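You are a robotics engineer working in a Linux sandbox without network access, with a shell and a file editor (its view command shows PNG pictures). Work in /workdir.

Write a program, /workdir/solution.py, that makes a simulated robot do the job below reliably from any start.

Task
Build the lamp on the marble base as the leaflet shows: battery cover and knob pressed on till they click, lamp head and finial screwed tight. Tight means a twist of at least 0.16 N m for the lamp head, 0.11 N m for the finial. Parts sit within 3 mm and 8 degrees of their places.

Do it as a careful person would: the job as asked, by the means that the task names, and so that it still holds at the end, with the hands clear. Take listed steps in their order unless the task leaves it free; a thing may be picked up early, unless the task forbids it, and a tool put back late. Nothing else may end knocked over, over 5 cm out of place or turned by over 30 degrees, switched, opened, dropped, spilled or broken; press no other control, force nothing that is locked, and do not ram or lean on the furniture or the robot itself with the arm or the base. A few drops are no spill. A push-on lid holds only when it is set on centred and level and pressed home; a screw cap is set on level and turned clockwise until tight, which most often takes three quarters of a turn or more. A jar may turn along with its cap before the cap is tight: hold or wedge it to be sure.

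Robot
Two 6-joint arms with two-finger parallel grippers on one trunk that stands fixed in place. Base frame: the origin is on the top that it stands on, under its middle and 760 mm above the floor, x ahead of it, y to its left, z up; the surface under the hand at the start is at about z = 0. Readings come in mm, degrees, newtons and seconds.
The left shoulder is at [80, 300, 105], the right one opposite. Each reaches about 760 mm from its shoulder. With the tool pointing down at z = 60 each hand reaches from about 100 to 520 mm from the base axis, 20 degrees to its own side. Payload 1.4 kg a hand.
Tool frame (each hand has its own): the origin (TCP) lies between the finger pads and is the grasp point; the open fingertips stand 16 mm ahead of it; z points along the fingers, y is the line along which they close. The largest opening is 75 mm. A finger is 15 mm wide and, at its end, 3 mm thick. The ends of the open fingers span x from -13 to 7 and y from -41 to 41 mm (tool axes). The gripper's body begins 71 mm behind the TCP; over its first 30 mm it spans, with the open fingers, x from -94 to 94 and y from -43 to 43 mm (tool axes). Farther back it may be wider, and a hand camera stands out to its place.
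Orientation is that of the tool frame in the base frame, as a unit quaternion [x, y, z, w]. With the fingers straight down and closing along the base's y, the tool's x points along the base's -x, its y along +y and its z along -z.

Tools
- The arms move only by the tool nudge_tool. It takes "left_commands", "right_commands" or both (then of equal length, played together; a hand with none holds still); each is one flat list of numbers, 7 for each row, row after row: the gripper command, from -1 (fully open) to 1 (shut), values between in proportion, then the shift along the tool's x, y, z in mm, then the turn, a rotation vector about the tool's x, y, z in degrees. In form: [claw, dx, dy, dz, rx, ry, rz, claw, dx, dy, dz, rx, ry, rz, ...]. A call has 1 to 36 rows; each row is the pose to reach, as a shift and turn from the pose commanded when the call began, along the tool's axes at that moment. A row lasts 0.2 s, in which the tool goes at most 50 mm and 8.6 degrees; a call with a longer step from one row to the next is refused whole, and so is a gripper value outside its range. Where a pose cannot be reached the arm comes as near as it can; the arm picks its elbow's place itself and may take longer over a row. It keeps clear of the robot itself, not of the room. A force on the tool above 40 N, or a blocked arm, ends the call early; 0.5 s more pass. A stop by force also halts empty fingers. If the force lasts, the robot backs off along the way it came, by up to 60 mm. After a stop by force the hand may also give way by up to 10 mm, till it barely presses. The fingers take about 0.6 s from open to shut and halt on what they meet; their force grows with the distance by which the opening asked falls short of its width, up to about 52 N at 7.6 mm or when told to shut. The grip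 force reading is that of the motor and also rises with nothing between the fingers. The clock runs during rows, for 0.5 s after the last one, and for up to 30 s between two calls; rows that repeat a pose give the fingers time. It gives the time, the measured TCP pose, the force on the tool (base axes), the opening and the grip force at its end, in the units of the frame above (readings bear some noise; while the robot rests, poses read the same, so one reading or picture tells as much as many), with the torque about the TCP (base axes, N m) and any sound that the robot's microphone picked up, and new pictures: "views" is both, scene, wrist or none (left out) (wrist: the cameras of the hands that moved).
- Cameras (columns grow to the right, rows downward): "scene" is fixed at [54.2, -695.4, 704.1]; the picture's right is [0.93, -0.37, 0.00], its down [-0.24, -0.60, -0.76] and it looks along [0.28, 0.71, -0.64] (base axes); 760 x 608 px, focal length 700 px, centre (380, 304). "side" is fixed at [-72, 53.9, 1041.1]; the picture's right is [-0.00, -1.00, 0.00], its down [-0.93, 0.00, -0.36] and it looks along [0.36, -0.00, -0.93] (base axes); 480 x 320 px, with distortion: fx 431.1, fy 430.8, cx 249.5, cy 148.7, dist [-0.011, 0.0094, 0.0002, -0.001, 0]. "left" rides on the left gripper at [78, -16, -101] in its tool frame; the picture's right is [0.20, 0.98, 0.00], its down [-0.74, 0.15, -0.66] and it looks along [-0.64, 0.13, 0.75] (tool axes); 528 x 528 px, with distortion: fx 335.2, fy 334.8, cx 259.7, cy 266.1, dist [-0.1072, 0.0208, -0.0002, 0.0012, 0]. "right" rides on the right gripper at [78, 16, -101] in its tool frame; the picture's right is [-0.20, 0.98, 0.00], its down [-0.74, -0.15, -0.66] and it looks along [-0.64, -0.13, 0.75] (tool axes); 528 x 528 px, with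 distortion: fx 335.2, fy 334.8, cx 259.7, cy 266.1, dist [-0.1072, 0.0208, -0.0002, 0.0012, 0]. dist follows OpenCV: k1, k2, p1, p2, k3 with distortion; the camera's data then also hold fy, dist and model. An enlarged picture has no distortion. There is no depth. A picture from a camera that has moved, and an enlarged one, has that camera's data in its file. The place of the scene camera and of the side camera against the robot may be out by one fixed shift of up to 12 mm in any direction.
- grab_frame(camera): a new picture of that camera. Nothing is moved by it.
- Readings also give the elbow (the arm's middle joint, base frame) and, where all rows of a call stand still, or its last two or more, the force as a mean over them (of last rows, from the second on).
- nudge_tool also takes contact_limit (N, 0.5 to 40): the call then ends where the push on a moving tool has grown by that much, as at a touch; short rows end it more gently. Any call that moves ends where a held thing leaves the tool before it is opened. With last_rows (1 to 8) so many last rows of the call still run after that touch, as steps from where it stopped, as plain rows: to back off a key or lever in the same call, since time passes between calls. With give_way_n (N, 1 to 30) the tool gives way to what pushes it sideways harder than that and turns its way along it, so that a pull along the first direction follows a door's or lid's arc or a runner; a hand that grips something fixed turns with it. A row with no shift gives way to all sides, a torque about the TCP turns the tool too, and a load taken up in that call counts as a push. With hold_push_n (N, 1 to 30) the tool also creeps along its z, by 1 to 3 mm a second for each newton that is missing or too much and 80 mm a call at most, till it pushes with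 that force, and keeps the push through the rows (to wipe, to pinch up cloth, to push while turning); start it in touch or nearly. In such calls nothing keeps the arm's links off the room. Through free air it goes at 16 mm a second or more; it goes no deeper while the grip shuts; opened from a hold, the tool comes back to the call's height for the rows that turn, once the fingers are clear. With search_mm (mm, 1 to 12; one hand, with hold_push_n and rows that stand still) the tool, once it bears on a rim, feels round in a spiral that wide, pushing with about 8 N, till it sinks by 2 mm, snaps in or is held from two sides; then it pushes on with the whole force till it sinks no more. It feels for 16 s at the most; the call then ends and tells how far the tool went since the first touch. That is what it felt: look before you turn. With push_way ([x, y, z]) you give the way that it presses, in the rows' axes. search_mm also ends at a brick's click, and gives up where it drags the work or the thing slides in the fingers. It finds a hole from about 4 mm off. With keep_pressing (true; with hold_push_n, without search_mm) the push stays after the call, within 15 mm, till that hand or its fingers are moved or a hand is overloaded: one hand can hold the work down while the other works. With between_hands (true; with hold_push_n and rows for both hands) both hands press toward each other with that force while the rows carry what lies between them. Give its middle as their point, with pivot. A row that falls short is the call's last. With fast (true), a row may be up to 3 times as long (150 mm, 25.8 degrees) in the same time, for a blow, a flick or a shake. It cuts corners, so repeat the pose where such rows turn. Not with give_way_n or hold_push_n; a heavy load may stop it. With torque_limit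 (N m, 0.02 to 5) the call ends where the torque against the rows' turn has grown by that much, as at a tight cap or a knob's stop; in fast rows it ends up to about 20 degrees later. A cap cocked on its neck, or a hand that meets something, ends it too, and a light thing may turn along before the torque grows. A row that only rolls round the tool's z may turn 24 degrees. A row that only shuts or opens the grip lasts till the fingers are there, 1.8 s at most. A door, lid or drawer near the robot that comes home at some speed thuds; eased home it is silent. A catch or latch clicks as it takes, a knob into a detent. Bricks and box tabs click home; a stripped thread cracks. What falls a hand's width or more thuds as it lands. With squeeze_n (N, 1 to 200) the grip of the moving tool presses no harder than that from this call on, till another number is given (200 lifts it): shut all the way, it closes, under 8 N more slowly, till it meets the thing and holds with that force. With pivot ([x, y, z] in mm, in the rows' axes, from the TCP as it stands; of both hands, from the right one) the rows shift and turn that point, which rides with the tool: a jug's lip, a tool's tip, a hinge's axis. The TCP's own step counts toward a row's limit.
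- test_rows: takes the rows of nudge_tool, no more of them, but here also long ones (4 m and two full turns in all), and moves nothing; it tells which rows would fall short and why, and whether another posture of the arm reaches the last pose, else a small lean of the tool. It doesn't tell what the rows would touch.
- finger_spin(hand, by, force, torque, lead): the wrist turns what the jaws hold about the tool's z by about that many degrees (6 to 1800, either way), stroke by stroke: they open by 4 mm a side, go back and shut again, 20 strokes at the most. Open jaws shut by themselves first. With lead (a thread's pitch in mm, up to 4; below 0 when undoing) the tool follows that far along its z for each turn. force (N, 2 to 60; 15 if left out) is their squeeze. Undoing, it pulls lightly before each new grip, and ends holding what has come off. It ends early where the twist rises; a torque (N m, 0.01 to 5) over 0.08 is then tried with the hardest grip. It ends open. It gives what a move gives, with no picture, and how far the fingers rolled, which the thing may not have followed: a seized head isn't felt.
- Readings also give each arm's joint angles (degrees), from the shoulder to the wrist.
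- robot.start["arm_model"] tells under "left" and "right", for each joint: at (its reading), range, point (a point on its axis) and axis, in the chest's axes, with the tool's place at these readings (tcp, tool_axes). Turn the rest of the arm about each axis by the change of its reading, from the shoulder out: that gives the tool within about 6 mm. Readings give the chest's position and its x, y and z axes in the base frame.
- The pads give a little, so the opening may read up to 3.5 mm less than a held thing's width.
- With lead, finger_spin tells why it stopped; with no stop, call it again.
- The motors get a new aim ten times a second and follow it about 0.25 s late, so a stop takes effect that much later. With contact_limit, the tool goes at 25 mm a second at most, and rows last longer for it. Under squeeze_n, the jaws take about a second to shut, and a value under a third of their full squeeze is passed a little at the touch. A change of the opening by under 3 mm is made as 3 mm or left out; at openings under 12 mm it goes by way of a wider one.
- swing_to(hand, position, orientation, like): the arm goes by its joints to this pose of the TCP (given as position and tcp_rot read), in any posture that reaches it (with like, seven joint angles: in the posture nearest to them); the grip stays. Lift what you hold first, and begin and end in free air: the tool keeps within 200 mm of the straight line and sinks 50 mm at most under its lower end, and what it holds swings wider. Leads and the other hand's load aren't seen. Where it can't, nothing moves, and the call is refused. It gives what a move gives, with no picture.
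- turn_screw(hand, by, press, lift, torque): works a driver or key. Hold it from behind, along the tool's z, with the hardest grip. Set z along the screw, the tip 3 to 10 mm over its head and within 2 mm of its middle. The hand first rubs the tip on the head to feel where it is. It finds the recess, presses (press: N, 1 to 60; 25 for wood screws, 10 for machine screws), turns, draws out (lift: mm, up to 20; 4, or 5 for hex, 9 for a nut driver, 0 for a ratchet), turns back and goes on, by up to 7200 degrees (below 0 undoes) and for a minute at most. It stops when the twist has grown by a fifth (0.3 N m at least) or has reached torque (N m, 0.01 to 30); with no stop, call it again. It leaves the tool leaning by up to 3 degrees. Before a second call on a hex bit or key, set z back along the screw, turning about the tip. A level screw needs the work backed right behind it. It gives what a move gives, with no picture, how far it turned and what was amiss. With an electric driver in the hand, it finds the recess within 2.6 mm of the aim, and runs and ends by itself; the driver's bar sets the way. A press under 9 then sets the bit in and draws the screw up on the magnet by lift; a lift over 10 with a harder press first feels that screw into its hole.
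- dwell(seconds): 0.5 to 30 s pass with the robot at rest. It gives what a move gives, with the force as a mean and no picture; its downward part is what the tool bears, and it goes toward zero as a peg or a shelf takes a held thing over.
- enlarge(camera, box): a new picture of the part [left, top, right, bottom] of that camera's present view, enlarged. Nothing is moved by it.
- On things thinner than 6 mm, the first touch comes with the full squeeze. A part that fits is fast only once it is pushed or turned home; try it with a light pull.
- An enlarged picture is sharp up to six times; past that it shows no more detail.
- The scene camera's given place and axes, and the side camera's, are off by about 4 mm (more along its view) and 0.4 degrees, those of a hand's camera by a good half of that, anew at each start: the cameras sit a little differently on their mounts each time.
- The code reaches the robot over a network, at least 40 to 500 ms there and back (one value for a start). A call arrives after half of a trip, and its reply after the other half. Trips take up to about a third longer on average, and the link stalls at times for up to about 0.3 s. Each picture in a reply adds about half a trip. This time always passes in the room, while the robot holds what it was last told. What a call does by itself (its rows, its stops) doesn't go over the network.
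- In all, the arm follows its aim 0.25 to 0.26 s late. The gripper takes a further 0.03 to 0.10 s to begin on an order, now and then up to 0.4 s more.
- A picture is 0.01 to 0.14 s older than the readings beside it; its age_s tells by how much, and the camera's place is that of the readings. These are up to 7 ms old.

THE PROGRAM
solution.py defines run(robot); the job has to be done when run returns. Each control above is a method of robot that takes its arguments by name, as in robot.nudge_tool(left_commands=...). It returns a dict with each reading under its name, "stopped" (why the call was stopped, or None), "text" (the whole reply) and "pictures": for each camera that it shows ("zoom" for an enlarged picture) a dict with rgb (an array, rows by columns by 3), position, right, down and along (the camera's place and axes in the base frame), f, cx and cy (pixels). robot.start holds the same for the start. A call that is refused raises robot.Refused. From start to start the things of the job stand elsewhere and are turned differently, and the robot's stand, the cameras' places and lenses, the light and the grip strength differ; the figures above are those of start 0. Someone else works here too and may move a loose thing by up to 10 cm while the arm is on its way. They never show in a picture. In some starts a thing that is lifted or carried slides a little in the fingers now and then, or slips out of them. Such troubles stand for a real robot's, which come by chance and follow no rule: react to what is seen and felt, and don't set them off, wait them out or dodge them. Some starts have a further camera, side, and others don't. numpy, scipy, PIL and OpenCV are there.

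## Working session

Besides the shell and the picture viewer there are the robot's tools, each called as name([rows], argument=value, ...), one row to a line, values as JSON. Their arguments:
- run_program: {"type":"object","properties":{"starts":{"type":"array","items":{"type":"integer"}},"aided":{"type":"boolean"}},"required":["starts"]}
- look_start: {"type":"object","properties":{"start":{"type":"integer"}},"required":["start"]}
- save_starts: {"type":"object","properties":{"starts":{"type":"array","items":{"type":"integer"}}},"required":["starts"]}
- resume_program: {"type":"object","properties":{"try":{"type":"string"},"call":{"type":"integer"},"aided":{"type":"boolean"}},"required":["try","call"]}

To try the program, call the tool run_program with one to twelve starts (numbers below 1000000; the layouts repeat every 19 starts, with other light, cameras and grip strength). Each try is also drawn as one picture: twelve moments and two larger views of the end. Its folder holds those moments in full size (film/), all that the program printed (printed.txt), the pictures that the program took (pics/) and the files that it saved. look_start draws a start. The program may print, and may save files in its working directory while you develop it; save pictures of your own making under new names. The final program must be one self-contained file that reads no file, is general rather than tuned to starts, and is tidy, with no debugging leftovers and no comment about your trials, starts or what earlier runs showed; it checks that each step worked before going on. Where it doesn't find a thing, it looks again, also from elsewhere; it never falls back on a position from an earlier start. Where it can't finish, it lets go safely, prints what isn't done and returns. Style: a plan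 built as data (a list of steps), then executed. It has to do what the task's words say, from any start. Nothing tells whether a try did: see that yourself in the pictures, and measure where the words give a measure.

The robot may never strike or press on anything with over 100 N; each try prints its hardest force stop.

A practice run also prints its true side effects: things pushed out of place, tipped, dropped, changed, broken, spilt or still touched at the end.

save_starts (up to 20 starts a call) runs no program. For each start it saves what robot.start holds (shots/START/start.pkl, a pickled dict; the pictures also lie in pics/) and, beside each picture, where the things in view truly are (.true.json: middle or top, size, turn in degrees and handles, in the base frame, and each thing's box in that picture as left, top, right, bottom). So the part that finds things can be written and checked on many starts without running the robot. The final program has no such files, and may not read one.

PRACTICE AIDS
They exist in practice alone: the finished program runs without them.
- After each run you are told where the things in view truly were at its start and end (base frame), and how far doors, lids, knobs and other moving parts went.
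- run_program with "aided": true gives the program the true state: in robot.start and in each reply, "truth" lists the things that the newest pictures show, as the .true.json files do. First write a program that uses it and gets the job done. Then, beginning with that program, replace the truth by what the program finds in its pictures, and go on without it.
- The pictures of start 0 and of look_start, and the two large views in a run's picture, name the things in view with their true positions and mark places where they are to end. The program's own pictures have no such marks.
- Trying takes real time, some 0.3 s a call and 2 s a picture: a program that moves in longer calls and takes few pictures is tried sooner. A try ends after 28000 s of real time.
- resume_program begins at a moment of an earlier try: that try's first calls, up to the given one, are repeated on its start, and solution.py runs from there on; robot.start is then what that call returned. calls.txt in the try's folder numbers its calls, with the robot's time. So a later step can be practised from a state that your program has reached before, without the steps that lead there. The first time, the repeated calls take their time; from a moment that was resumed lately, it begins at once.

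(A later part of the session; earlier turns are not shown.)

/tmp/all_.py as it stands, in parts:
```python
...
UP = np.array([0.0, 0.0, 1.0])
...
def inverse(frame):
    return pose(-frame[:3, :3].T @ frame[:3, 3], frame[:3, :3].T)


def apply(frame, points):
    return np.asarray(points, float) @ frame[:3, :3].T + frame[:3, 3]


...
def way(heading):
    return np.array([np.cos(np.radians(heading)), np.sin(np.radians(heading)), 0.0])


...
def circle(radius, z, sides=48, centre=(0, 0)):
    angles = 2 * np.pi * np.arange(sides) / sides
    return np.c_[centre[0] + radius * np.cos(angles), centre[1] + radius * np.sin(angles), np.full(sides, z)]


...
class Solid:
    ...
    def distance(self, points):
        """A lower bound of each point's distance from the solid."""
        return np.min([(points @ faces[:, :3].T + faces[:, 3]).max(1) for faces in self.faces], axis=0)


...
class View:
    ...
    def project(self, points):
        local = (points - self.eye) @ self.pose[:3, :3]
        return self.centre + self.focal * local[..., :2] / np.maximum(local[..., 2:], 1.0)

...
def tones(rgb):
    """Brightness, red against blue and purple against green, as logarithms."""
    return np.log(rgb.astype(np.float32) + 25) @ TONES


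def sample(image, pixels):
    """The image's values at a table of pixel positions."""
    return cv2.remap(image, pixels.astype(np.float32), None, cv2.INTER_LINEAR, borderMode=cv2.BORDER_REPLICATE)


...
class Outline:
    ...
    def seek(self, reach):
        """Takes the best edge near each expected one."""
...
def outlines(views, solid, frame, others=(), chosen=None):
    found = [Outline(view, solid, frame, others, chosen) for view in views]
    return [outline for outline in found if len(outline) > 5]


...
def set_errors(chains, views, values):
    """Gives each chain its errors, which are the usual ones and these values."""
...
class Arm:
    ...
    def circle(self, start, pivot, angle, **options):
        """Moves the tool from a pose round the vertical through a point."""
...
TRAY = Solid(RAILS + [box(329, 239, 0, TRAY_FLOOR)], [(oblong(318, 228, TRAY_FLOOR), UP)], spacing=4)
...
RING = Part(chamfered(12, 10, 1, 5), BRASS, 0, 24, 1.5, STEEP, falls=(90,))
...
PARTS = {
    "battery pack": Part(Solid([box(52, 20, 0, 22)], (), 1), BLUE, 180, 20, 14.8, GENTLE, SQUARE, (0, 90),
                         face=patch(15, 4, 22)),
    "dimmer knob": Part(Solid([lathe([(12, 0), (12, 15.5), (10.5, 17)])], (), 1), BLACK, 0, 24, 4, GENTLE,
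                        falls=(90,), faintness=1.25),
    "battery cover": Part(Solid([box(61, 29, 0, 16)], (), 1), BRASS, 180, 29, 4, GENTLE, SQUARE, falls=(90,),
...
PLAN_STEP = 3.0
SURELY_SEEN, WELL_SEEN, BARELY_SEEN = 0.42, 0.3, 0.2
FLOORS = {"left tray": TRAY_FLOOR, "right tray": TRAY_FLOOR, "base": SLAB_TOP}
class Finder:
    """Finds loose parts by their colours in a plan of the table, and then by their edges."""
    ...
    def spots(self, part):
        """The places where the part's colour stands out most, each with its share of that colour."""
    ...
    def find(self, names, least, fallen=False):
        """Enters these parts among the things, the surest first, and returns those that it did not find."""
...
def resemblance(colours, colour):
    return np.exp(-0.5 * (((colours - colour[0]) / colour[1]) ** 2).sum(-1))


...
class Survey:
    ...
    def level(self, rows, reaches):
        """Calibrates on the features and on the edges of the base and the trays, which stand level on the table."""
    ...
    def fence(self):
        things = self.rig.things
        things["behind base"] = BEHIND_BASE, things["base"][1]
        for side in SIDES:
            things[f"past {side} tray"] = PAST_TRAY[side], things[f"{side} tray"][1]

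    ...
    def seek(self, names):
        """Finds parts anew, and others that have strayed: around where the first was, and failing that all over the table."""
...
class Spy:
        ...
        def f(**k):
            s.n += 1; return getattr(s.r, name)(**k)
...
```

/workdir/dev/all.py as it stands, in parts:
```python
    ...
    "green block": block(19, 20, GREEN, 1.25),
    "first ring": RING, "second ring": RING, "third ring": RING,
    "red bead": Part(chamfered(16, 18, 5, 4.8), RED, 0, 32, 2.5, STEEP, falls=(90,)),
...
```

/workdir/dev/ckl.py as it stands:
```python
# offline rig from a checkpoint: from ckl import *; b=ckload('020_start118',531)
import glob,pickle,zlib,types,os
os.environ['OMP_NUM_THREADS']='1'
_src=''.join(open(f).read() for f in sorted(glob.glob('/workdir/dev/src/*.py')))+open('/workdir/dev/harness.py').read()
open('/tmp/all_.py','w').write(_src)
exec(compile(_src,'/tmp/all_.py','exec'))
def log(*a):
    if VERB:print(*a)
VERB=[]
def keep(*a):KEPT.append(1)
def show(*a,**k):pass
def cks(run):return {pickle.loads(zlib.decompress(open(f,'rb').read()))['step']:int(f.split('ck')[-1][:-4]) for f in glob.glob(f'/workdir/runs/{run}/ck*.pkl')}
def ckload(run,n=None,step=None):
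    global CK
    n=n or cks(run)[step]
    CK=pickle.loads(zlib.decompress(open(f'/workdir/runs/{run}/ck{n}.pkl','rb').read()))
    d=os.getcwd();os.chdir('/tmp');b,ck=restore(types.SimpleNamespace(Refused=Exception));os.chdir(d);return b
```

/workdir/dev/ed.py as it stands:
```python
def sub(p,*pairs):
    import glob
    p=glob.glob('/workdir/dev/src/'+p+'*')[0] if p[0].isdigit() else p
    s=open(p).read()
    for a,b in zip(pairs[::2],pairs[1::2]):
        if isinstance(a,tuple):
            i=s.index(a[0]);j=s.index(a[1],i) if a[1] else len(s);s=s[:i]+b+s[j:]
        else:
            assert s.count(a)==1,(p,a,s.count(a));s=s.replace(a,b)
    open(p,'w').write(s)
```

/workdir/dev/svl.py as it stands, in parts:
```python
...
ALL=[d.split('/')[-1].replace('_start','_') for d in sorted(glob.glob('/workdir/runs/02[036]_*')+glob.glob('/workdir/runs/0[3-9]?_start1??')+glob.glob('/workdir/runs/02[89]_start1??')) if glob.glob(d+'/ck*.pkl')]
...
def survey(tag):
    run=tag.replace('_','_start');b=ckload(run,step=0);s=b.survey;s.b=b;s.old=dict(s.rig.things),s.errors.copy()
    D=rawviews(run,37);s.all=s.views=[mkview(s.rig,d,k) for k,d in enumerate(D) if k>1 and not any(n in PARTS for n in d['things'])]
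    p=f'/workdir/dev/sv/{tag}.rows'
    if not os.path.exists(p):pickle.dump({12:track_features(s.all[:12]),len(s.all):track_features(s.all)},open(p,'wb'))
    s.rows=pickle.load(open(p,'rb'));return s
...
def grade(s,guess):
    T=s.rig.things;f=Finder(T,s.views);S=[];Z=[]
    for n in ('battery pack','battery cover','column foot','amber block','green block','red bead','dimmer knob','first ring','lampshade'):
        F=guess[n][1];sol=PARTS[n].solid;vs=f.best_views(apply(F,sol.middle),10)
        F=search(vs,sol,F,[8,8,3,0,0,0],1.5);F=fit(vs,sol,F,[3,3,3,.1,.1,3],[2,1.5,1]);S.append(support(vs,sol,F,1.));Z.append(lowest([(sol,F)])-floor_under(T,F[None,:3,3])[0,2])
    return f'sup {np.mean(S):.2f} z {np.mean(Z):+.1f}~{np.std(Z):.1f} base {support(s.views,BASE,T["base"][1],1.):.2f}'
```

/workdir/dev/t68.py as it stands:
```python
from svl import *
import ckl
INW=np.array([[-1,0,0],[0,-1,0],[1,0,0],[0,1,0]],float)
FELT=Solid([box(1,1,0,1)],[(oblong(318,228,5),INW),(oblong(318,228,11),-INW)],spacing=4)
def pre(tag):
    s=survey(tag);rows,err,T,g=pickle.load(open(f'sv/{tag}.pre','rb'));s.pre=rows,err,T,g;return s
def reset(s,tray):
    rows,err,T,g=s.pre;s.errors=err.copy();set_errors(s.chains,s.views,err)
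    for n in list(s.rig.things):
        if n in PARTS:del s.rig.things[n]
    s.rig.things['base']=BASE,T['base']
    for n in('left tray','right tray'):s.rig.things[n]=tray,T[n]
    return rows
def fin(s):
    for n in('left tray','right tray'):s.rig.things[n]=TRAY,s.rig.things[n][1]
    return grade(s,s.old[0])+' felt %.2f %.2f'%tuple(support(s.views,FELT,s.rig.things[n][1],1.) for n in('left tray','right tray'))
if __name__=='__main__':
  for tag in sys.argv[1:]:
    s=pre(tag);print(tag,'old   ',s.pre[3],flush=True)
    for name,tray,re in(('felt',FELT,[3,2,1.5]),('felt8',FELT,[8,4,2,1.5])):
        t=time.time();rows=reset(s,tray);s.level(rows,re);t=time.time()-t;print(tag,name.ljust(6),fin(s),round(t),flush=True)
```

```bash
cd /workdir/dev; cat > p_.py <<'E'
from ed import sub
sub('60','''            edges = [[each.seek(reach) for each in outlines(self.views, *thing)] for thing in zip(solids, frames)]
''','''            chosen = {TRAY: on_tray_lip} if reach > 1.5 else {}
            edges = [[each.seek(reach) for each in outlines(self.views, solid, frame, chosen=chosen.get(solid))]
                     for solid, frame in zip(solids, frames)]
''','self.level(rows, [3, 2, 1.5])','self.level(rows, [7, 4, 2.5, 2, 1.5])',
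'''class Survey:
''','''def on_tray_lip(points):
    """Whether each point of a tray is on the inner top edge of its rim, the one that is plain on any table."""
    return (points[:, 2] > 10.9) & (np.abs(points[:, :2]) < (160, 115)).all(1)


class Survey:
''')
E
python3 p_.py; cat > t71.py <<'E'
from t68 import *
for tag in ALL[int(sys.argv[1])::2]:
    s=pre(tag);rows=reset(s,TRAY);s.level(rows,[7,4,2.5,2,1.5]);s.fence()
    pickle.dump((s.errors,{n:f for n,(_,f) in s.rig.things.items()}),open(f'sv/{tag}.cal','wb'))
    print(tag,s.pre[3],'->',grade(s,s.old[0]),flush=True)
E
python3 t71.py 0 >/tmp/a0 & python3 t71.py 1 >/tmp/a1; wait; sort /tmp/a0 /tmp/a1
```

```text
020_114 sup 0.68 z -1.1~0.6 base 0.63 -> sup 0.69 z -0.1~0.5 base 0.66
020_115 sup 0.67 z -0.1~0.6 base 0.66 -> sup 0.67 z -0.1~0.6 base 0.66
020_116 sup 0.59 z -0.0~1.2 base 0.63 -> sup 0.63 z +0.3~1.0 base 0.64
020_117 sup 0.64 z -0.1~0.8 base 0.65 -> sup 0.65 z +0.0~0.5 base 0.65
020_118 sup 0.64 z -0.7~0.6 base 0.62 -> sup 0.66 z -0.0~0.5 base 0.63
020_122 sup 0.59 z +0.6~0.9 base 0.62 -> sup 0.62 z -0.0~0.5 base 0.64
020_130 sup 0.66 z +0.4~0.5 base 0.67 -> sup 0.65 z +0.4~0.5 base 0.67
023_138 sup 0.66 z -1.9~1.3 base 0.53 -> sup 0.67 z -0.3~0.5 base 0.64
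023_139 sup 0.60 z -2.4~1.1 base 0.49 -> sup 0.65 z +0.1~0.3 base 0.64
023_140 sup 0.64 z -2.2~1.1 base 0.37 -> sup 0.68 z +0.3~0.9 base 0.66
023_142 sup 0.66 z +0.0~0.4 base 0.66 -> sup 0.66 z +0.0~0.5 base 0.66
023_143 sup 0.67 z -1.0~1.2 base 0.64 -> sup 0.69 z -0.2~0.4 base 0.65
023_144 sup 0.64 z -1.2~1.7 base 0.57 -> sup 0.67 z -0.0~0.3 base 0.65
023_145 sup 0.66 z -0.9~1.0 base 0.62 -> sup 0.68 z -0.2~0.4 base 0.65
023_146 sup 0.63 z -0.2~0.6 base 0.64 -> sup 0.64 z -0.1~0.5 base 0.63
023_147 sup 0.64 z -0.7~1.4 base 0.62 -> sup 0.67 z -0.1~0.6 base 0.65
023_148 sup 0.57 z -2.8~1.4 base 0.49 -> sup 0.66 z -0.2~0.5 base 0.65
023_150 sup 0.66 z +0.0~0.3 base 0.64 -> sup 0.66 z +0.1~0.3 base 0.64
023_151 sup 0.62 z +0.2~0.4 base 0.64 -> sup 0.63 z +0.1~0.4 base 0.64
026_152 sup 0.66 z -0.1~0.4 base 0.66 -> sup 0.69 z +0.0~0.5 base 0.66
026_153 sup 0.66 z -0.1~0.5 base 0.65 -> sup 0.66 z -0.1~0.6 base 0.65
026_154 sup 0.63 z -2.4~1.4 base 0.47 -> sup 0.63 z +0.0~0.7 base 0.63
026_155 sup 0.57 z -1.7~1.8 base 0.43 -> sup 0.65 z -0.2~0.6 base 0.65
026_156 sup 0.58 z -0.9~1.2 base 0.61 -> sup 0.60 z -0.6~1.0 base 0.63
026_157 sup 0.65 z -2.8~1.5 base 0.41 -> sup 0.69 z -0.1~0.6 base 0.65
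026_159 sup 0.61 z -2.0~1.1 base 0.46 -> sup 0.65 z -0.3~0.9 base 0.64
026_160 sup 0.57 z +1.6~1.3 base 0.49 -> sup 0.62 z -0.0~0.5 base 0.65
026_163 sup 0.64 z -5.1~0.6 base 0.30 -> sup 0.66 z -0.2~0.5 base 0.63
026_164 sup 0.64 z -0.2~0.8 base 0.66 -> sup 0.70 z -0.1~0.4 base 0.67
026_168 sup 0.66 z +0.1~0.3 base 0.67 -> sup 0.66 z +0.2~0.3 base 0.67
026_169 sup 0.66 z +0.0~0.3 base 0.64 -> sup 0.66 z +0.0~0.3 base 0.64
```

```bash
cd /workdir/dev; cat >> svl.py <<'E'
def cal(tag):
    s=survey(tag);err,T=pickle.load(open(f'/workdir/dev/sv/{tag}.cal','rb'));s.errors=err;set_errors(s.chains,s.views,err);th=s.rig.things
    for n in list(th):
        if n in PARTS:del th[n]
        else:th[n]=th[n][0],T[n]
    k=int(tag[-3:])%19;L=pickle.load(open(f'/workdir/dev/cal/found{k}.pkl','rb'));L.setdefault('lampshade',dict(pickle.load(open('/workdir/dev/cal/parts.pkl','rb'))[k])['lampshade'])
    M=T['base']@inverse(L['base']);s.true={n:M@L[n] for n in PARTS};return s
def right(s,part,F):
    return any(PARTS[n] is part and np.linalg.norm((apply(F,part.solid.middle)-apply(G,part.solid.middle))[:2])<6 for n,G in s.true.items())
E
cat > t72.py <<'E'
from svl import *
tags=ALL[int(sys.argv[1])::2] if len(sys.argv[1])<2 else sys.argv[1:]
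for tag in tags:
    s=cal(tag);t=time.time();f=Finder(s.rig.things,s.views);miss=f.find(PARTS,SURELY_SEEN);out=[]
    for n,p in PARTS.items():
        if n in('second ring','third ring'):continue
        good=sorted([x for x,q,F in f.seen if q is p and right(s,p,F)])[::-1]+[0]*3;bad=[x for x,q,F in f.seen if q is p and not right(s,p,F)]+[0]
        out.append('%02d/%02d'%(100*good[2 if p is RING else 0],100*max(bad)))
    print(tag,*out,'miss',miss,'wrong',[n for n in PARTS if n in s.rig.things and not right(s,PARTS[n],s.rig.things[n][1])],round(time.time()-t),flush=True)
E
python3 t72.py 0 >/tmp/a0 & python3 t72.py 1 >/tmp/a1; wait; echo "        batt  knob  cover foot  clear amber green ring  bead  head  diff  shade finial"; sort /tmp/a0 /tmp/a1
```

```text
Still running in the background as job /tmp/bash_jobs.1000/d3461b23f5a3 (pid 16882).
```

```bash
cd /workdir/dev; grep -h -B12 -A3 AGAIN ../runs/026_*/log.txt | grep -E "sight|AGAIN|lowered|PULL" | cut -c1-200 | head -60; for r in ../runs/026_*; do awk -v r=${r##*start} '/^STEP/{s=$2$3} /AGAIN/{print r,s}' $r/log.txt; done | uniq -c
```

```text
    sight [ 0.71 -0.07  0.52] [ 0.02 -0.08  0.06] support [0.6  0.62] off [  0.89   0.46 168.87] lean 0.8 [138, 139]
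    AGAIN
    sight [ 0.13 -0.62  0.72] [-0.14 -0.11 -0.04] support [0.71 0.76 0.81] off [ -0.3   0.3 168.3] lean 0.9 [228, 229, 230]
    lowered [ 5.33 -3.6  18.09] wanted [ 0.69 -0.19  0.  ]
    AGAIN
    sight [-0.13  0.26  0.2 ] [-0.04 -0.    0.02] support [0.67 0.48] off [-0.13 -0.05 40.9 ] lean 0.4 [89, 90]
    AGAIN
    sight [0.21 0.59 0.3 ] [-0.28 -0.67  0.26] support [0.67 0.46] off [ 0.14  0.43 41.13] lean 1.4 [93, 94]
    AGAIN
    sight [-0.25  0.64  0.27] [-0.01  0.8   0.08] support [0.66 0.49] off [ 0.15  0.81 41.03] lean 1.2 [97, 98]
    AGAIN
    sight [ 0.15  0.1  -0.08] [ 0.42 -0.48  0.04] support [0.67 0.48] off [-0.15 -0.   40.87] lean 0.7 [101, 102]
    AGAIN
    sight [-0.15 -0.65 -0.14] [-0.01 -0.1  -0.14] support [0.79 0.47] off [ 0.7  -0.56 41.36] lean 1.3 [114, 115]
    AGAIN
    sight [-0.14  1.3   0.09] [-0.03  0.07 -0.26] support [0.79 0.43] off [ 0.17  1.07 41.76] lean 1.0 [118, 119]
    AGAIN
    sight [ 0.05 -0.37 -0.06] [-0.07 -0.27 -0.28] support [0.77 0.43] off [ 0.09 -0.35 41.32] lean 1.4 [122, 123]
    AGAIN
    sight [-0.57 -0.29  0.05] [-0.58  0.53 -0.24] support [0.75 0.42] off [-0.5  -0.32 40.84] lean 2.5 [126, 127]
    AGAIN
    sight [-0.16  0.33 -0.85] [0.2  0.03 0.23] support [0.69 0.74] off [ 0.46 -0.79 32.1 ] lean 0.5 [44, 45]
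    AGAIN
    sight [0.96 0.01 0.66] [ 0.27 -0.53 -0.02] support [0.51 0.62] off [ 0.99  0.31 39.41] lean 0.6 [64, 65]
    AGAIN
    sight [ 0.54 -0.33 -0.19] [-0.07 -0.48 -0.01] support [0.6  0.59] off [ 0.58 -0.05 39.77] lean 0.7 [70, 71]
    AGAIN
    sight [ 0.31 -0.16 -0.68] [ 0.04 -0.22 -0.01] support [0.51 0.59] off [ 0.42  0.63 39.4 ] lean 1.1 [76, 77]
    AGAIN
    sight [-0.63  0.28  0.08] [ 0.2   0.3  -0.16] support [0.72 0.6 ] off [-0.11  0.61 41.52] lean 0.5 [92, 93]
    AGAIN
    sight [ 0.44  0.12 -0.24] [ 0.17  0.13 -0.19] support [0.76 0.62] off [ 1.75  0.71 41.59] lean 0.6 [96, 97]
    AGAIN
    sight [ 0.24 -0.15  0.5 ] [-0.14  0.1  -0.24] support [0.71 0.75 0.85] off [ -0.02  -0.63 170.45] lean 0.6 [266, 267, 268]
    AGAIN
    sight [-0.01  0.6   2.13] [ 0.22 -0.07 -0.01] support [0.19 0.61] off [  0.49   1.05 167.94] lean 0.7 [130, 131]
    AGAIN
    sight [ 0.53  0.2  -0.72] [-0.2   0.59 -0.11] support [0.66 0.4 ] off [  0.4    0.05 169.61] lean 1.2 [98, 99]
    AGAIN
    sight [-2.    1.01  1.11] [0.6  1.34 0.12] support [0.82 0.56 0.68] off [ -2.15   0.14 170.84] lean 1.3 [248, 249, 250]
    AGAIN
    sight [-0.63 -0.54  0.28] [ 0.27  0.07 -0.01] support [0.45 0.46] off [-0.87  0.03 39.54] lean 1.8 [63, 64]
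    AGAIN
    sight [-0.44 -0.39 -0.24] [-0.38  0.5  -0.01] support [0.45 0.48] off [-0.53  0.33 39.51] lean 2.0 [69, 70]
    AGAIN
    sight [-0.03 -0.09 -0.28] [-0.32  0.39 -0.06] support [0.73 0.65] off [ -0.21  -0.37 166.81] lean 1.1 [99, 100]
    lowered [23.4  15.02 89.38] wanted [ 0.  0. 38.]
    AGAIN
    sight [0.63 0.75 1.12] [ 0.07 -0.21  0.02] support [0.5  0.64] off [  1.17   0.82 164.82] lean 1.5 [138, 139]
    lowered [17.92 11.55 64.85] wanted [ 0. -0. -0.]
    AGAIN
    sight [ 0.5  -0.02  0.35] [ 0.03 -0.09  0.13] support [0.63 0.62] off [  0.18  -0.2  164.54] lean 1.6 [171, 172]
    lowered [11.04  3.97 80.16] wanted [0. 0. 0.]
    AGAIN
    sight [0.33 0.04 0.77] [-0.05 -0.07 -0.2 ] support [0.14 0.28] off [  2.84   2.16 168.81] lean 1.5 [179, 180]
    AGAIN
    sight [0.9  0.38 2.53] [-0.28  0.2  -0.08] support [0.14 0.2 ] off [  2.24   1.38 170.74] lean 1.3 [183, 184]
    AGAIN
    sight [0.4  0.03 0.31] [ 0.22 -0.3  -0.17] support [0.25 0.13] off [  4.22   2.06 166.64] lean 1.0 [189, 190]
    lowered [25.06 14.19 47.91] wanted [ 0.  0. -0.]
      1 153 amberblock
      1 155 lampshade
      8 156 batterycover
      1 157 batterypack
      3 157 dimmerknob
      2 157 batterycover
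      1 157 lampshade
      1 159 secondring
      1 160 clearblock
      1 160 lampshade
      2 163 dimmerknob
      1 163 columnfoot
      1 163 firstring
      6 163 amberblock
      1 164 columnfoot
      1 164 lampshade
      1 169 batterycover
```

```bash
sort /tmp/a0 /tmp/a1; ps aux | grep t72 | head
```

```text
020_114 66/00 80/23 77/21 80/28 64/33 67/00 71/00 63/32 66/38 79/20 77/17 71/00 52/49 miss [] wrong [] 78
020_115 66/24 77/24 75/19 80/19 67/29 64/00 68/00 62/46 62/30 69/26 71/30 70/16 69/45 miss [] wrong [] 77
020_116 75/29 48/21 71/15 72/25 66/27 58/00 62/00 55/36 66/31 76/26 00/20 72/00 62/42 miss ['diffuser tube'] wrong [] 78
020_117 62/19 50/29 76/15 78/25 73/29 63/00 70/00 68/42 65/34 75/26 76/14 72/00 68/42 miss [] wrong [] 81
020_118 67/21 68/33 69/14 76/22 00/27 66/00 65/00 59/29 66/32 70/34 76/19 70/15 62/49 miss ['clear block'] wrong [] 79
020_122 69/27 60/26 69/24 69/26 71/30 64/00 67/00 66/34 61/33 64/25 78/27 62/00 51/55 miss [] wrong [] 81
020_130 68/36 58/52 75/21 81/27 72/48 64/00 62/00 65/35 55/36 74/29 74/29 00/74 64/45 miss [] wrong ['lampshade'] 75
023_138 62/29 74/53 74/18 77/21 60/25 63/00 67/00 71/35 62/26 59/33 78/23 71/00 61/47 miss [] wrong [] 80
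023_139 65/24 58/27 67/20 81/23 68/29 63/00 68/00 54/42 63/33 80/17 00/24 72/00 57/40 miss ['diffuser tube'] wrong [] 76
023_140 71/25 80/26 72/26 69/18 74/39 68/00 67/00 63/42 66/33 71/28 67/30 76/00 71/64 miss [] wrong [] 82
023_142 66/25 64/30 70/19 71/22 80/46 69/00 70/00 75/45 68/30 69/30 72/14 61/22 70/45 miss [] wrong [] 83
023_143 72/18 74/27 75/17 81/22 67/31 66/00 70/00 60/29 65/29 79/30 71/16 71/18 69/45 miss [] wrong [] 86
023_144 64/26 77/26 72/19 79/22 61/30 59/00 64/00 66/34 70/33 72/23 72/28 71/00 66/45 miss [] wrong [] 78
023_145 69/27 74/36 71/17 81/20 00/39 68/00 72/00 64/30 62/31 66/23 77/29 72/00 59/48 miss ['clear block'] wrong [] 85
023_146 69/00 62/36 64/15 79/18 64/26 59/00 63/00 64/32 63/00 60/26 79/15 70/00 61/49 miss [] wrong [] 77
023_147 72/33 63/34 74/17 81/20 72/32 69/00 69/00 66/41 64/33 69/30 78/15 71/00 68/56 miss [] wrong [] 81
023_148 68/00 74/27 72/18 67/21 68/31 60/00 68/00 66/36 70/28 75/32 80/22 73/00 67/50 miss [] wrong [] 82
023_150 62/21 64/35 69/20 83/25 69/30 68/00 68/00 64/31 64/26 72/21 76/14 69/00 60/46 miss [] wrong [] 86
023_151 73/25 47/23 65/28 73/22 65/30 64/00 62/00 66/39 64/34 68/24 77/43 72/19 66/48 miss [] wrong [] 87
026_152 66/28 81/28 76/19 81/27 68/31 66/00 71/00 65/34 66/37 78/26 76/19 71/00 58/48 miss [] wrong [] 81
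026_153 65/23 77/24 71/18 79/20 63/27 61/00 67/00 61/44 63/33 71/25 73/33 69/17 66/43 miss [] wrong [] 80
026_154 70/38 46/37 69/14 72/19 00/39 63/00 64/00 53/34 68/29 65/25 00/24 69/00 60/36 miss ['clear block', 'diffuser tube'] wrong [] 76
026_155 67/00 48/30 70/19 80/23 76/30 67/00 68/00 69/38 66/34 79/24 76/36 68/00 67/51 miss [] wrong [] 82
026_156 68/00 76/28 70/17 76/26 00/31 65/00 64/00 58/31 63/32 62/29 73/16 63/00 62/45 miss ['clear block'] wrong [] 79
026_157 71/27 78/31 76/19 83/18 71/27 65/00 68/00 76/41 66/32 61/31 79/25 72/00 67/45 miss [] wrong [] 82
026_159 70/22 76/26 65/24 69/20 72/26 64/00 65/00 60/42 60/34 72/31 66/13 73/00 68/55 miss [] wrong [] 85
026_160 62/28 58/43 62/28 69/27 72/31 65/00 67/00 65/34 58/38 67/28 80/14 71/00 51/50 miss [] wrong [] 83
026_163 57/22 77/41 69/19 80/21 58/33 60/00 65/00 62/35 65/31 69/22 76/26 69/00 63/45 miss [] wrong [] 85
agent    17252  0.0  0.0   4320  2656 ?        S    09:31   0:00 grep t72
```

```bash
cd /workdir/dev; cat > t73.py <<'E'
from svl import *
ims=[]
for tag,n in [('020_116','diffuser tube'),('020_118','clear block'),('023_139','diffuser tube'),('023_145','clear block'),('026_154','clear block'),('026_154','diffuser tube'),('026_156','clear block')]:
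    s=cal(tag);f=Finder(s.rig.things,s.views);part=PARTS[n]
    pts=f.ground+min(.7*part.solid.height,30)*UP;tot=sum(f.weights)+.02;im=0
    for v,w in zip(f.views,f.weights):im=im+sample(v.rgb,v.project(pts).reshape(*f.shape,2))*(w/tot).reshape(*f.shape,1)
    im=np.ascontiguousarray(im[...,::-1].astype(np.uint8));im=cv2.resize(im,None,fx=1.5,fy=1.5);px=lambda p:(int((p[1]+620)/2),int((p[0]-40)/2))
    for p,sh in f.spots(part):cv2.drawMarker(im,px(p),(0,0,255),markerSize=8)
    cv2.circle(im,px(s.true[n][:3,3]),20,(0,255,0));ims.append(im[::-1,::-1])
    print(tag,n,[(round(np.linalg.norm((p-s.true[n][:3,3])[:2])),round(sh,2)) for p,sh in f.spots(part)])
ims.append(ims[0]*0)
cv2.imwrite('/tmp/m.png',np.vstack([np.hstack(ims[i:i+2]) for i in(0,2,4,6)]))
E
python3 t73.py;  sort /tmp/a0 /tmp/a1 | tail -3
```

```text
020_116 diffuser tube [(490, np.float64(0.67)), (358, np.float64(0.86)), (457, np.float64(0.71)), (372, np.float64(0.81)), (394, np.float64(0.7)), (324, np.float64(0.71)), (152, np.float64(0.59)), (503, np.float64(0.62)), (361, np.float64(0.7)), (294, np.float64(0.3)), (294, np.float64(0.61)), (289, np.float64(0.71))]
020_118 clear block [(789, np.float64(0.81)), (261, np.float64(0.54)), (573, np.float64(0.63)), (529, np.float64(0.37)), (331, np.float64(0.68)), (420, np.float64(0.68)), (380, np.float64(0.66)), (367, np.float64(0.62)), (274, np.float64(0.55)), (122, np.float64(0.45)), (518, np.float64(0.62)), (163, np.float64(0.39))]
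023_139 diffuser tube [(488, np.float64(0.7)), (357, np.float64(0.89)), (466, np.float64(0.67)), (390, np.float64(0.69)), (432, np.float64(0.56)), (376, np.float64(0.52)), (404, np.float64(0.61)), (349, np.float64(0.56)), (286, np.float64(0.67)), (587, np.float64(0.5)), (554, np.float64(0.51)), (442, np.float64(0.51))]
023_145 clear block [(219, np.float64(0.62)), (798, np.float64(0.61)), (866, np.float64(0.49)), (302, np.float64(0.63)), (830, np.float64(0.48)), (349, np.float64(0.6)), (271, np.float64(0.61)), (361, np.float64(0.6)), (249, np.float64(0.34)), (498, np.float64(0.32)), (772, np.float64(0.55)), (866, np.float64(0.41))]
026_154 clear block [(200, np.float64(0.76)), (803, np.float64(0.82)), (211, np.float64(0.65)), (220, np.float64(0.72)), (151, np.float64(0.58)), (348, np.float64(0.36)), (380, np.float64(0.6)), (422, np.float64(0.7)), (322, np.float64(0.54)), (244, np.float64(0.59)), (514, np.float64(0.62)), (369, np.float64(0.45))]
026_154 diffuser tube [(557, np.float64(0.78)), (677, np.float64(0.69)), (630, np.float64(0.64)), (446, np.float64(0.78)), (359, np.float64(0.85)), (810, np.float64(0.46)), (383, np.float64(0.62)), (187, np.float64(0.34)), (218, np.float64(0.49)), (149, np.float64(0.57)), (277, np.float64(0.55)), (304, np.float64(0.59))]
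026_156 clear block [(262, np.float64(0.75)), (785, np.float64(0.79)), (529, np.float64(0.45)), (328, np.float64(0.73)), (573, np.float64(0.68)), (834, np.float64(0.71)), (281, np.float64(0.68)), (341, np.float64(0.77)), (224, np.float64(0.33)), (379, np.float64(0.72)), (420, np.float64(0.69)), (997, np.float64(0.51))]
026_163 57/22 77/41 69/19 80/21 58/33 60/00 65/00 62/35 65/31 69/22 76/26 69/00 63/45 miss [] wrong [] 85
026_164 69/00 79/27 73/21 85/23 73/29 69/00 73/00 65/31 61/34 70/24 77/30 74/00 58/50 miss [] wrong [] 92
026_168 69/33 58/50 74/18 82/24 78/29 65/00 64/00 63/38 60/30 74/30 74/25 00/74 67/45 miss [] wrong ['lampshade'] 84
```

View /tmp/m.png

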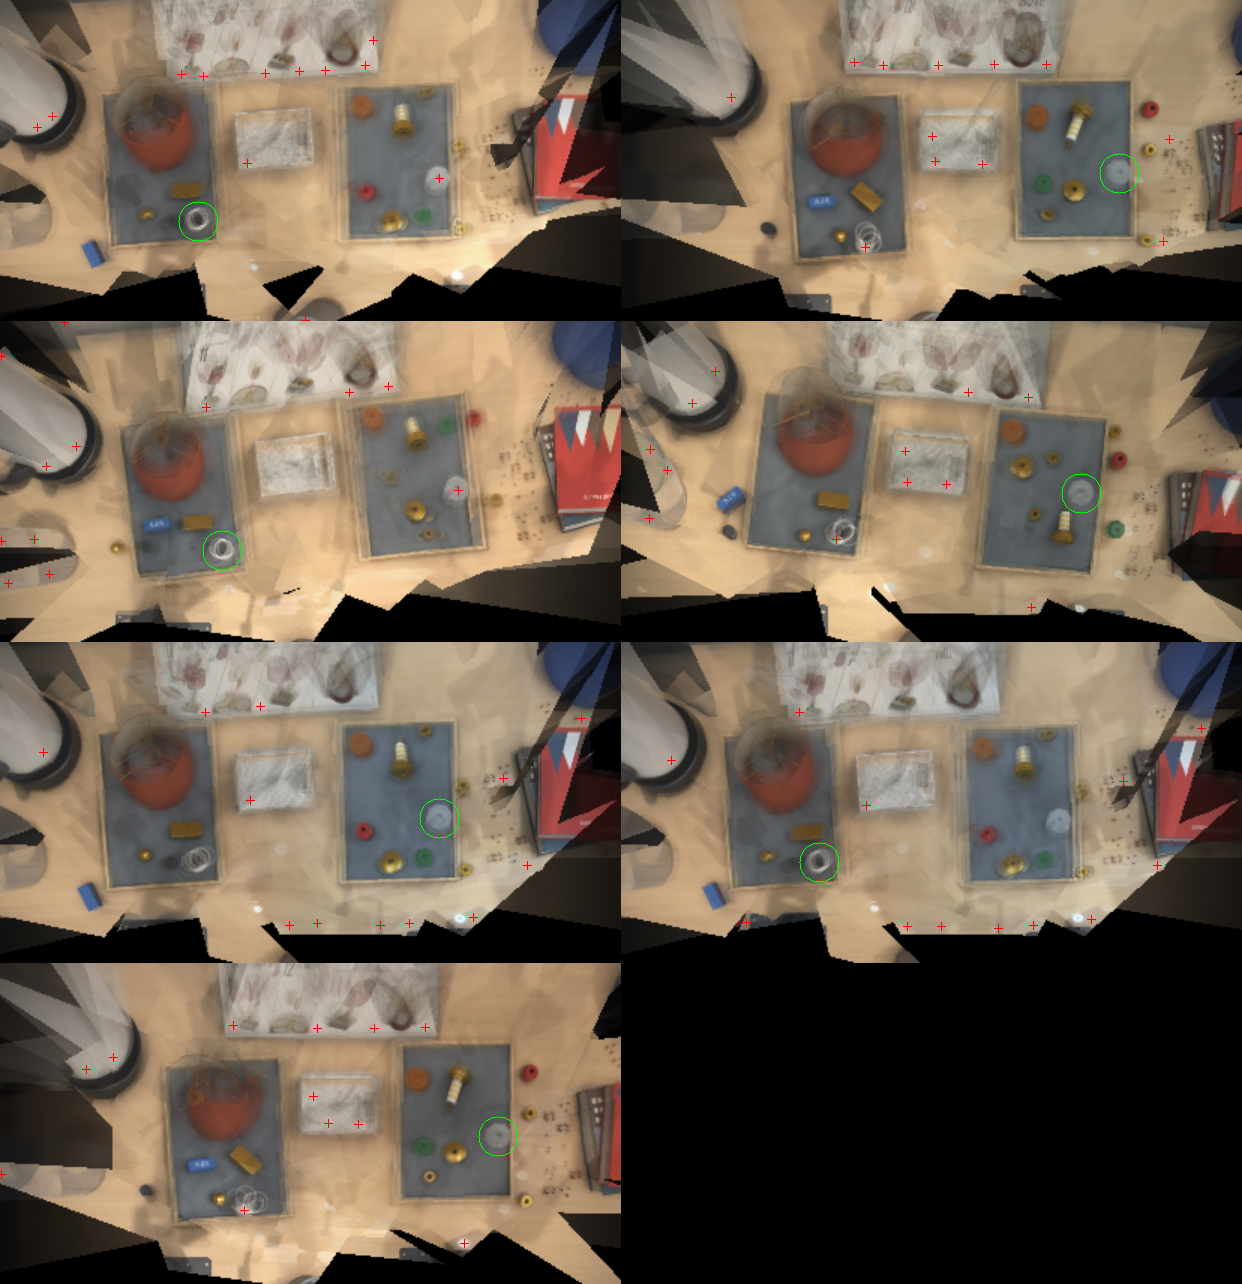

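```bash
cd /workdir/dev; cat > t74.py <<'E'
from svl import *
for tag in ALL[int(sys.argv[1])::2]:
    s=cal(tag);f=Finder(s.rig.things,s.views);out={}
    for n,part in PARTS.items():
        if n in('second ring','third ring'):continue
        points=f.ground+min(.7*part.solid.height,30)*UP;total=sum(f.weights)+.02;like=np.zeros(len(points));plan=np.zeros((len(points),3))
        for view,w in zip(f.views,f.weights):
            seen=w>0;c=tones(sample(view.rgb,view.project(points).reshape(*f.shape,2)).reshape(-1,3)[seen])
            like[seen]+=w[seen]*resemblance(c,part.colour);plan[seen]+=w[seen,None]*c
        out[n]=(like/total).reshape(f.shape).astype(np.float32),(plan/(total[:,None]-.01999)).reshape(*f.shape,3).astype(np.float32),[apply(G,part.solid.middle*[1,1,.3]) for m,G in s.true.items() if PARTS[m] is part]
    fence=np.min([so.distance(apply(inverse(F),f.ground+3*UP)) for n,(so,F) in s.rig.things.items() if n not in FLOORS],0)
    pickle.dump((out,f.ground,fence.reshape(f.shape),total.reshape(f.shape)),open(f'/tmp/{tag}.plan','wb'))
E
python3 t74.py 0 & python3 t74.py 1; wait; ls /tmp/*.plan | wc -l; df -h /tmp | tail -1
```

```text
31
/dev/vda        252G   10G   72G  13% /
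```

```bash
cd /workdir/dev; cat > t75.py <<'E'
from ckl import *
import collections
def rank(score,ground,ps,tol):
    peaks=np.flatnonzero((score==cv2.dilate(score,np.ones((7,7))))&(score>0));peaks=peaks[np.argsort(-score.flat[peaks])]
    return max(next((k for k,p in enumerate(peaks) if np.linalg.norm((ground[p]-t)[:2])<tol),99) for t in ps)
R=collections.defaultdict(list);C=collections.defaultdict(list)
for fn in sorted(glob.glob('/tmp/*.plan')):
    out,ground,fence,total=pickle.load(open(fn,'rb'))
    for n,(like,plan,ps) in out.items():
        part=PARTS[n];size=.5*part.solid.radius/PLAN_STEP;G=lambda im,b:cv2.GaussianBlur(im,(0,0),b)
        tol=min(.6*part.solid.bound,6*max(2.5,part.solid.radius/10))*(2 if n=='lampshade' else 1.2)
        con=G(like,size)-G(like,2.5*size);ok=(fence>0)
        inner=G(plan,size);sm=G(plan,size/2)
        d=np.sort([np.linalg.norm(inner-np.roll(sm,np.rint(3*size*way(h)[:2]).astype(int),(0,1)),axis=2) for h in range(0,360,45)],0)
        broad=resemblance(inner,part.colour)**.15
        for k,sc in dict(now=con,fenced=con*ok,blob0=d[0]*ok,blob0c=d[0]*ok*broad,blob1c=d[:2].mean(0)*ok*broad,blob3c=d[:3].mean(0)*ok*broad,blobl=d[:3].mean(0)*ok*G(like,size)**.5).items():R[n,k].append(rank(sc,ground,ps,tol))
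        i=np.linalg.norm((ground-ps[0])[:,:2],axis=1).argmin();C[n].append([*inner.reshape(-1,3)[i],G(like,size).flat[i]])
for n in out:
    print(n.ljust(14),*[f'{k} {sorted(v)[-3:]}' for (m,k),v in R.items() if m==n]);c=np.array(C[n]);print(' '*14,c.mean(0),c.std(0),c[:,3].min().round(2))
E
python3 t75.py
```

```text
battery pack   now [0, 0, 0] fenced [0, 0, 0] blob0 [54, 62, 68] blob0c [15, 18, 21] blob1c [17, 18, 22] blob3c [24, 27, 30] blobl [0, 0, 0]
               [ 2.86 -0.2   0.01  0.46] [0.06 0.06 0.01 0.06] 0.33
dimmer knob    now [4, 7, 99] fenced [1, 5, 99] blob0 [196, 234, 278] blob0c [113, 140, 143] blob1c [119, 122, 149] blob3c [99, 122, 154] blobl [56, 69, 99]
               [ 2.69  0.03 -0.    0.6 ] [0.05 0.03 0.01 0.16] 0.19
battery cover  now [1, 1, 1] fenced [1, 1, 1] blob0 [53, 53, 54] blob0c [23, 23, 30] blob1c [25, 31, 35] blob3c [18, 18, 26] blobl [1, 2, 2]
               [ 2.78  0.34 -0.08  0.37] [0.03 0.02 0.01 0.05] 0.24
column foot    now [1, 1, 1] fenced [1, 1, 1] blob0 [46, 48, 51] blob0c [0, 1, 3] blob1c [1, 1, 2] blob3c [2, 2, 2] blobl [2, 2, 3]
               [ 2.88  0.48 -0.13  0.4 ] [0.06 0.04 0.01 0.07] 0.26
clear block    now [18, 18, 68] fenced [11, 11, 60] blob0 [114, 115, 122] blob0c [77, 82, 99] blob1c [76, 93, 99] blob3c [79, 85, 99] blobl [41, 42, 52]
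               [ 3.07  0.04 -0.01  0.54] [0.06 0.06 0.   0.15] 0.13
amber block    now [0, 0, 0] fenced [0, 0, 0] blob0 [50, 51, 54] blob0c [0, 0, 0] blob1c [0, 0, 0] blob3c [0, 1, 1] blobl [0, 0, 0]
               [ 2.83  0.49 -0.    0.54] [0.04 0.04 0.01 0.07] 0.32
green block    now [0, 0, 0] fenced [0, 0, 0] blob0 [63, 63, 66] blob0c [33, 36, 40] blob1c [36, 39, 40] blob3c [41, 42, 47] blobl [0, 0, 0]
               [ 2.79 -0.02 -0.2   0.67] [0.04 0.05 0.01 0.1 ] 0.37
first ring     now [7, 8, 8] fenced [7, 8, 8] blob0 [66, 67, 68] blob0c [8, 9, 18] blob1c [6, 8, 21] blob3c [6, 6, 23] blobl [11, 15, 17]
               [ 2.77  0.41 -0.1   0.39] [0.07 0.03 0.01 0.07] 0.2
red bead       now [0, 0, 1] fenced [0, 0, 0] blob0 [55, 55, 57] blob0c [0, 0, 0] blob1c [0, 0, 0] blob3c [0, 0, 0] blobl [0, 0, 1]
               [2.76 0.48 0.21 0.56] [0.04 0.04 0.02 0.07] 0.4
lamp head      now [2, 2, 2] fenced [2, 2, 2] blob0 [49, 51, 56] blob0c [1, 3, 3] blob1c [1, 1, 2] blob3c [1, 1, 2] blobl [2, 2, 3]
               [ 2.84  0.43 -0.11  0.37] [0.05 0.04 0.01 0.06] 0.19
diffuser tube  now [99, 99, 99] fenced [99, 99, 99] blob0 [241, 241, 283] blob0c [257, 262, 285] blob1c [241, 251, 253] blob3c [246, 248, 250] blobl [175, 183, 189]
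               [ 2.88  0.05 -0.01  0.25] [0.06 0.03 0.01 0.04] 0.18
lampshade      now [0, 0, 0] fenced [0, 0, 0] blob0 [34, 45, 46] blob0c [20, 25, 26] blob1c [18, 30, 30] blob3c [21, 29, 31] blobl [0, 0, 0]
               [2.74 0.25 0.04 0.3 ] [0.03 0.03 0.01 0.04] 0.2
finial         now [7, 8, 99] fenced [7, 8, 99] blob0 [59, 62, 65] blob0c [2, 3, 4] blob1c [2, 2, 4] blob3c [1, 2, 3] blobl [3, 3, 3]
               [ 2.88  0.48 -0.12  0.39] [0.04 0.04 0.01 0.06] 0.28
```

```bash
cd /workdir/dev; python3 - <<'E'
s=open('t75.py').read()
i=s.index("        inner=G(plan");j=s.index("        i=np.linalg")
s=s[:i]+'''        def th(a,b,c,shape=cv2.MORPH_ELLIPSE):
            k=2*round(b*size)+1;return G(cv2.morphologyEx(G(like,a*size),cv2.MORPH_TOPHAT,cv2.getStructuringElement(shape,(k,k))),c*size)*ok
        inner=G(plan,size)
        def dog(t):return (t-G(t,2.5*size))*ok
        for k,sc in dict(fenced=con*ok,a=th(.3,2.5,1),b=th(.5,2.2,.8),c=th(.5,2,.8,0),d=dog(th(.3,2.5,1)),e=dog(th(.3,2,1,0)),f=dog(th(.5,2,.8,0)),g=dog(th(.5,2,.8,0))/(.2+G(like,2.5*size))).items():R[n,k].append(rank(sc,ground,ps,tol))
'''+s[j:]
s=s.replace(";c=np.array(C[n]);print(' '*14,c.mean(0),c.std(0),c[:,3].min().round(2))","")
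open('t76.py','w').write(s)
E
python3 t76.py
```

```text
battery pack   fenced [0, 0, 0] a [0, 0, 0] b [0, 0, 0] c [0, 0, 0] d [0, 0, 0] e [0, 0, 0] f [0, 0, 0] g [0, 0, 0]
dimmer knob    fenced [1, 5, 99] a [2, 6, 99] b [15, 24, 99] c [2, 7, 99] d [3, 9, 99] e [4, 9, 99] f [2, 9, 99] g [33, 99, 99]
battery cover  fenced [1, 1, 1] a [0, 1, 1] b [0, 1, 1] c [0, 1, 1] d [0, 1, 1] e [0, 1, 1] f [1, 1, 1] g [1, 1, 1]
column foot    fenced [1, 1, 1] a [1, 1, 1] b [2, 2, 3] c [1, 1, 1] d [1, 1, 1] e [1, 1, 1] f [1, 1, 2] g [3, 3, 4]
clear block    fenced [11, 11, 60] a [6, 15, 30] b [7, 8, 39] c [5, 7, 30] d [8, 16, 34] e [5, 15, 33] f [6, 8, 32] g [5, 5, 19]
amber block    fenced [0, 0, 0] a [0, 0, 0] b [0, 0, 0] c [0, 0, 0] d [0, 0, 0] e [0, 0, 0] f [0, 0, 0] g [0, 0, 0]
green block    fenced [0, 0, 0] a [0, 0, 0] b [0, 0, 0] c [0, 0, 0] d [0, 0, 0] e [0, 0, 0] f [0, 0, 0] g [0, 0, 0]
first ring     fenced [7, 8, 8] a [7, 7, 7] b [8, 8, 9] c [7, 7, 7] d [7, 7, 7] e [6, 7, 7] f [7, 7, 7] g [4, 5, 6]
red bead       fenced [0, 0, 0] a [0, 0, 0] b [0, 0, 0] c [0, 0, 0] d [0, 0, 0] e [0, 0, 0] f [0, 0, 0] g [0, 0, 0]
lamp head      fenced [2, 2, 2] a [2, 2, 2] b [2, 2, 2] c [2, 2, 2] d [2, 2, 2] e [2, 2, 2] f [2, 2, 2] g [3, 3, 4]
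diffuser tube  fenced [99, 99, 99] a [8, 8, 99] b [9, 99, 99] c [99, 99, 99] d [99, 99, 99] e [99, 99, 99] f [99, 99, 99] g [99, 99, 99]
lampshade      fenced [0, 0, 0] a [0, 0, 0] b [0, 0, 0] c [0, 0, 0] d [0, 0, 0] e [0, 0, 0] f [0, 0, 0] g [0, 0, 0]
finial         fenced [7, 8, 99] a [6, 6, 6] b [4, 5, 99] c [5, 5, 99] d [5, 6, 6] e [4, 5, 6] f [5, 5, 99] g [0, 1, 99]
```

```bash
cd /workdir/dev; cat > t77.py <<'E'
from svl import *
def rank(score,ground,ps,tol):
    peaks=np.flatnonzero((score==cv2.dilate(score,np.ones((7,7))))&(score>0));peaks=peaks[np.argsort(-score.flat[peaks])]
    return max(next((k for k,p in enumerate(peaks) if np.linalg.norm((ground[p]-t)[:2])<tol),99) for t in ps)
def roundness(f,r,z,eps):
    points=f.ground+z*UP;field=[0]*len(eps)
    for view,w in zip(f.views,f.weights):
        plan=tones(sample(cv2.blur(view.rgb,(3,3)),view.project(points).reshape(*f.shape,2)))
        a,b=np.gradient(plan,axis=(0,1));sq=((a+1j*b)**2).sum(2)
        field=[x+w.reshape(f.shape)*sq/(np.abs(sq)+e**2) for x,e in zip(field,eps)]
    n=int(r/3)+3;a,b=np.mgrid[-n:n+1,-n:n+1]*3.;ring=np.exp(-((np.hypot(a,b)-r)/2.5)**2+2j*np.arctan2(b,a));tot=(sum(f.weights)+.3).reshape(f.shape)
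    return [cv2.filter2D((x/tot).real,-1,ring.real)+cv2.filter2D((x/tot).imag,-1,ring.imag) for x in field]
for tag in ALL[int(sys.argv[1])::2]:
    s=cal(tag);f=Finder(s.rig.things,s.views);o=[];t=time.time()
    for n,r,z in(('clear block',25,21),('diffuser tube',19,42),('dimmer knob',12,15.5),('finial',11.7,15.7),('first ring',12,9)):
        part=PARTS[n];ps=[G[:3,3] for m,G in s.true.items() if PARTS[m] is part]
        o.append([rank(sc,f.ground,ps,7) for sc in roundness(f,r,z,(.01,.02,.04))])
    print(tag,o,round(time.time()-t,1),flush=True)
E
python3 t77.py 0 >/tmp/a0 & python3 t77.py 1 >/tmp/a1; wait; sort /tmp/a0 /tmp/a1
```

```text
020_114 [[0, 0, 1], [0, 0, 0], [3, 3, 3], [0, 0, 0], [3, 3, 3]] 1.5
020_115 [[1, 1, 2], [0, 0, 0], [5, 5, 3], [0, 0, 0], [3, 3, 3]] 1.6
020_116 [[0, 0, 1], [0, 0, 0], [6, 6, 6], [0, 0, 0], [3, 3, 3]] 1.6
020_117 [[0, 0, 3], [0, 0, 0], [5, 5, 5], [1, 1, 1], [2, 2, 2]] 1.6
020_118 [[2, 2, 2], [0, 0, 0], [3, 3, 4], [0, 0, 0], [3, 3, 3]] 1.6
020_122 [[0, 0, 1], [0, 0, 0], [7, 6, 6], [0, 0, 0], [3, 3, 3]] 1.5
020_130 [[1, 1, 1], [0, 0, 0], [7, 7, 8], [2, 2, 1], [2, 2, 2]] 1.5
023_138 [[0, 0, 1], [0, 0, 0], [1, 1, 2], [0, 0, 0], [2, 2, 2]] 1.5
023_139 [[1, 1, 2], [0, 0, 0], [4, 4, 7], [0, 0, 0], [3, 3, 3]] 1.5
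023_140 [[0, 1, 2], [0, 0, 0], [3, 3, 3], [0, 0, 0], [3, 3, 3]] 1.4
023_142 [[0, 1, 2], [0, 0, 0], [6, 6, 8], [2, 2, 1], [2, 2, 2]] 1.6
023_143 [[0, 1, 1], [0, 0, 0], [7, 8, 13], [1, 1, 0], [2, 2, 2]] 1.6
023_144 [[0, 0, 0], [0, 0, 0], [3, 3, 3], [0, 0, 0], [3, 3, 3]] 1.5
023_145 [[0, 0, 0], [0, 0, 0], [3, 3, 3], [0, 0, 0], [3, 3, 3]] 1.5
023_146 [[0, 0, 2], [0, 0, 0], [5, 5, 7], [0, 0, 0], [2, 2, 2]] 1.6
023_147 [[1, 1, 2], [0, 0, 0], [8, 8, 11], [0, 0, 0], [2, 3, 3]] 1.6
023_148 [[0, 1, 1], [0, 0, 0], [1, 1, 2], [0, 0, 0], [3, 3, 3]] 1.6
023_150 [[0, 0, 1], [0, 0, 0], [6, 6, 8], [0, 0, 0], [3, 3, 3]] 1.6
023_151 [[0, 0, 1], [0, 0, 0], [6, 6, 10], [4, 4, 3], [2, 2, 2]] 1.6
026_152 [[0, 0, 0], [0, 0, 0], [2, 3, 3], [0, 0, 0], [3, 3, 3]] 1.6
026_153 [[1, 1, 3], [0, 0, 0], [2, 2, 2], [0, 0, 0], [3, 3, 3]] 1.6
026_154 [[0, 0, 0], [0, 0, 0], [6, 6, 6], [0, 0, 0], [3, 3, 3]] 1.5
026_155 [[0, 0, 3], [0, 0, 0], [8, 7, 10], [3, 3, 2], [2, 2, 2]] 1.6
026_156 [[0, 0, 1], [0, 0, 0], [3, 3, 3], [1, 1, 0], [3, 3, 3]] 1.5
026_157 [[0, 0, 1], [0, 0, 0], [3, 3, 3], [0, 0, 0], [2, 2, 2]] 1.6
026_159 [[0, 1, 2], [0, 0, 0], [5, 5, 4], [1, 0, 0], [3, 3, 3]] 1.6
026_160 [[0, 0, 1], [0, 0, 0], [6, 6, 10], [0, 0, 0], [2, 2, 2]] 1.6
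026_163 [[0, 0, 0], [0, 0, 0], [2, 2, 4], [0, 0, 0], [3, 3, 3]] 1.6
026_164 [[0, 0, 0], [0, 0, 0], [4, 4, 3], [0, 0, 0], [3, 3, 3]] 1.6
026_168 [[1, 1, 1], [0, 0, 0], [8, 10, 13], [2, 2, 2], [2, 2, 2]] 1.6
026_169 [[0, 0, 0], [0, 0, 0], [6, 6, 8], [0, 0, 0], [3, 3, 3]] 1.6
```

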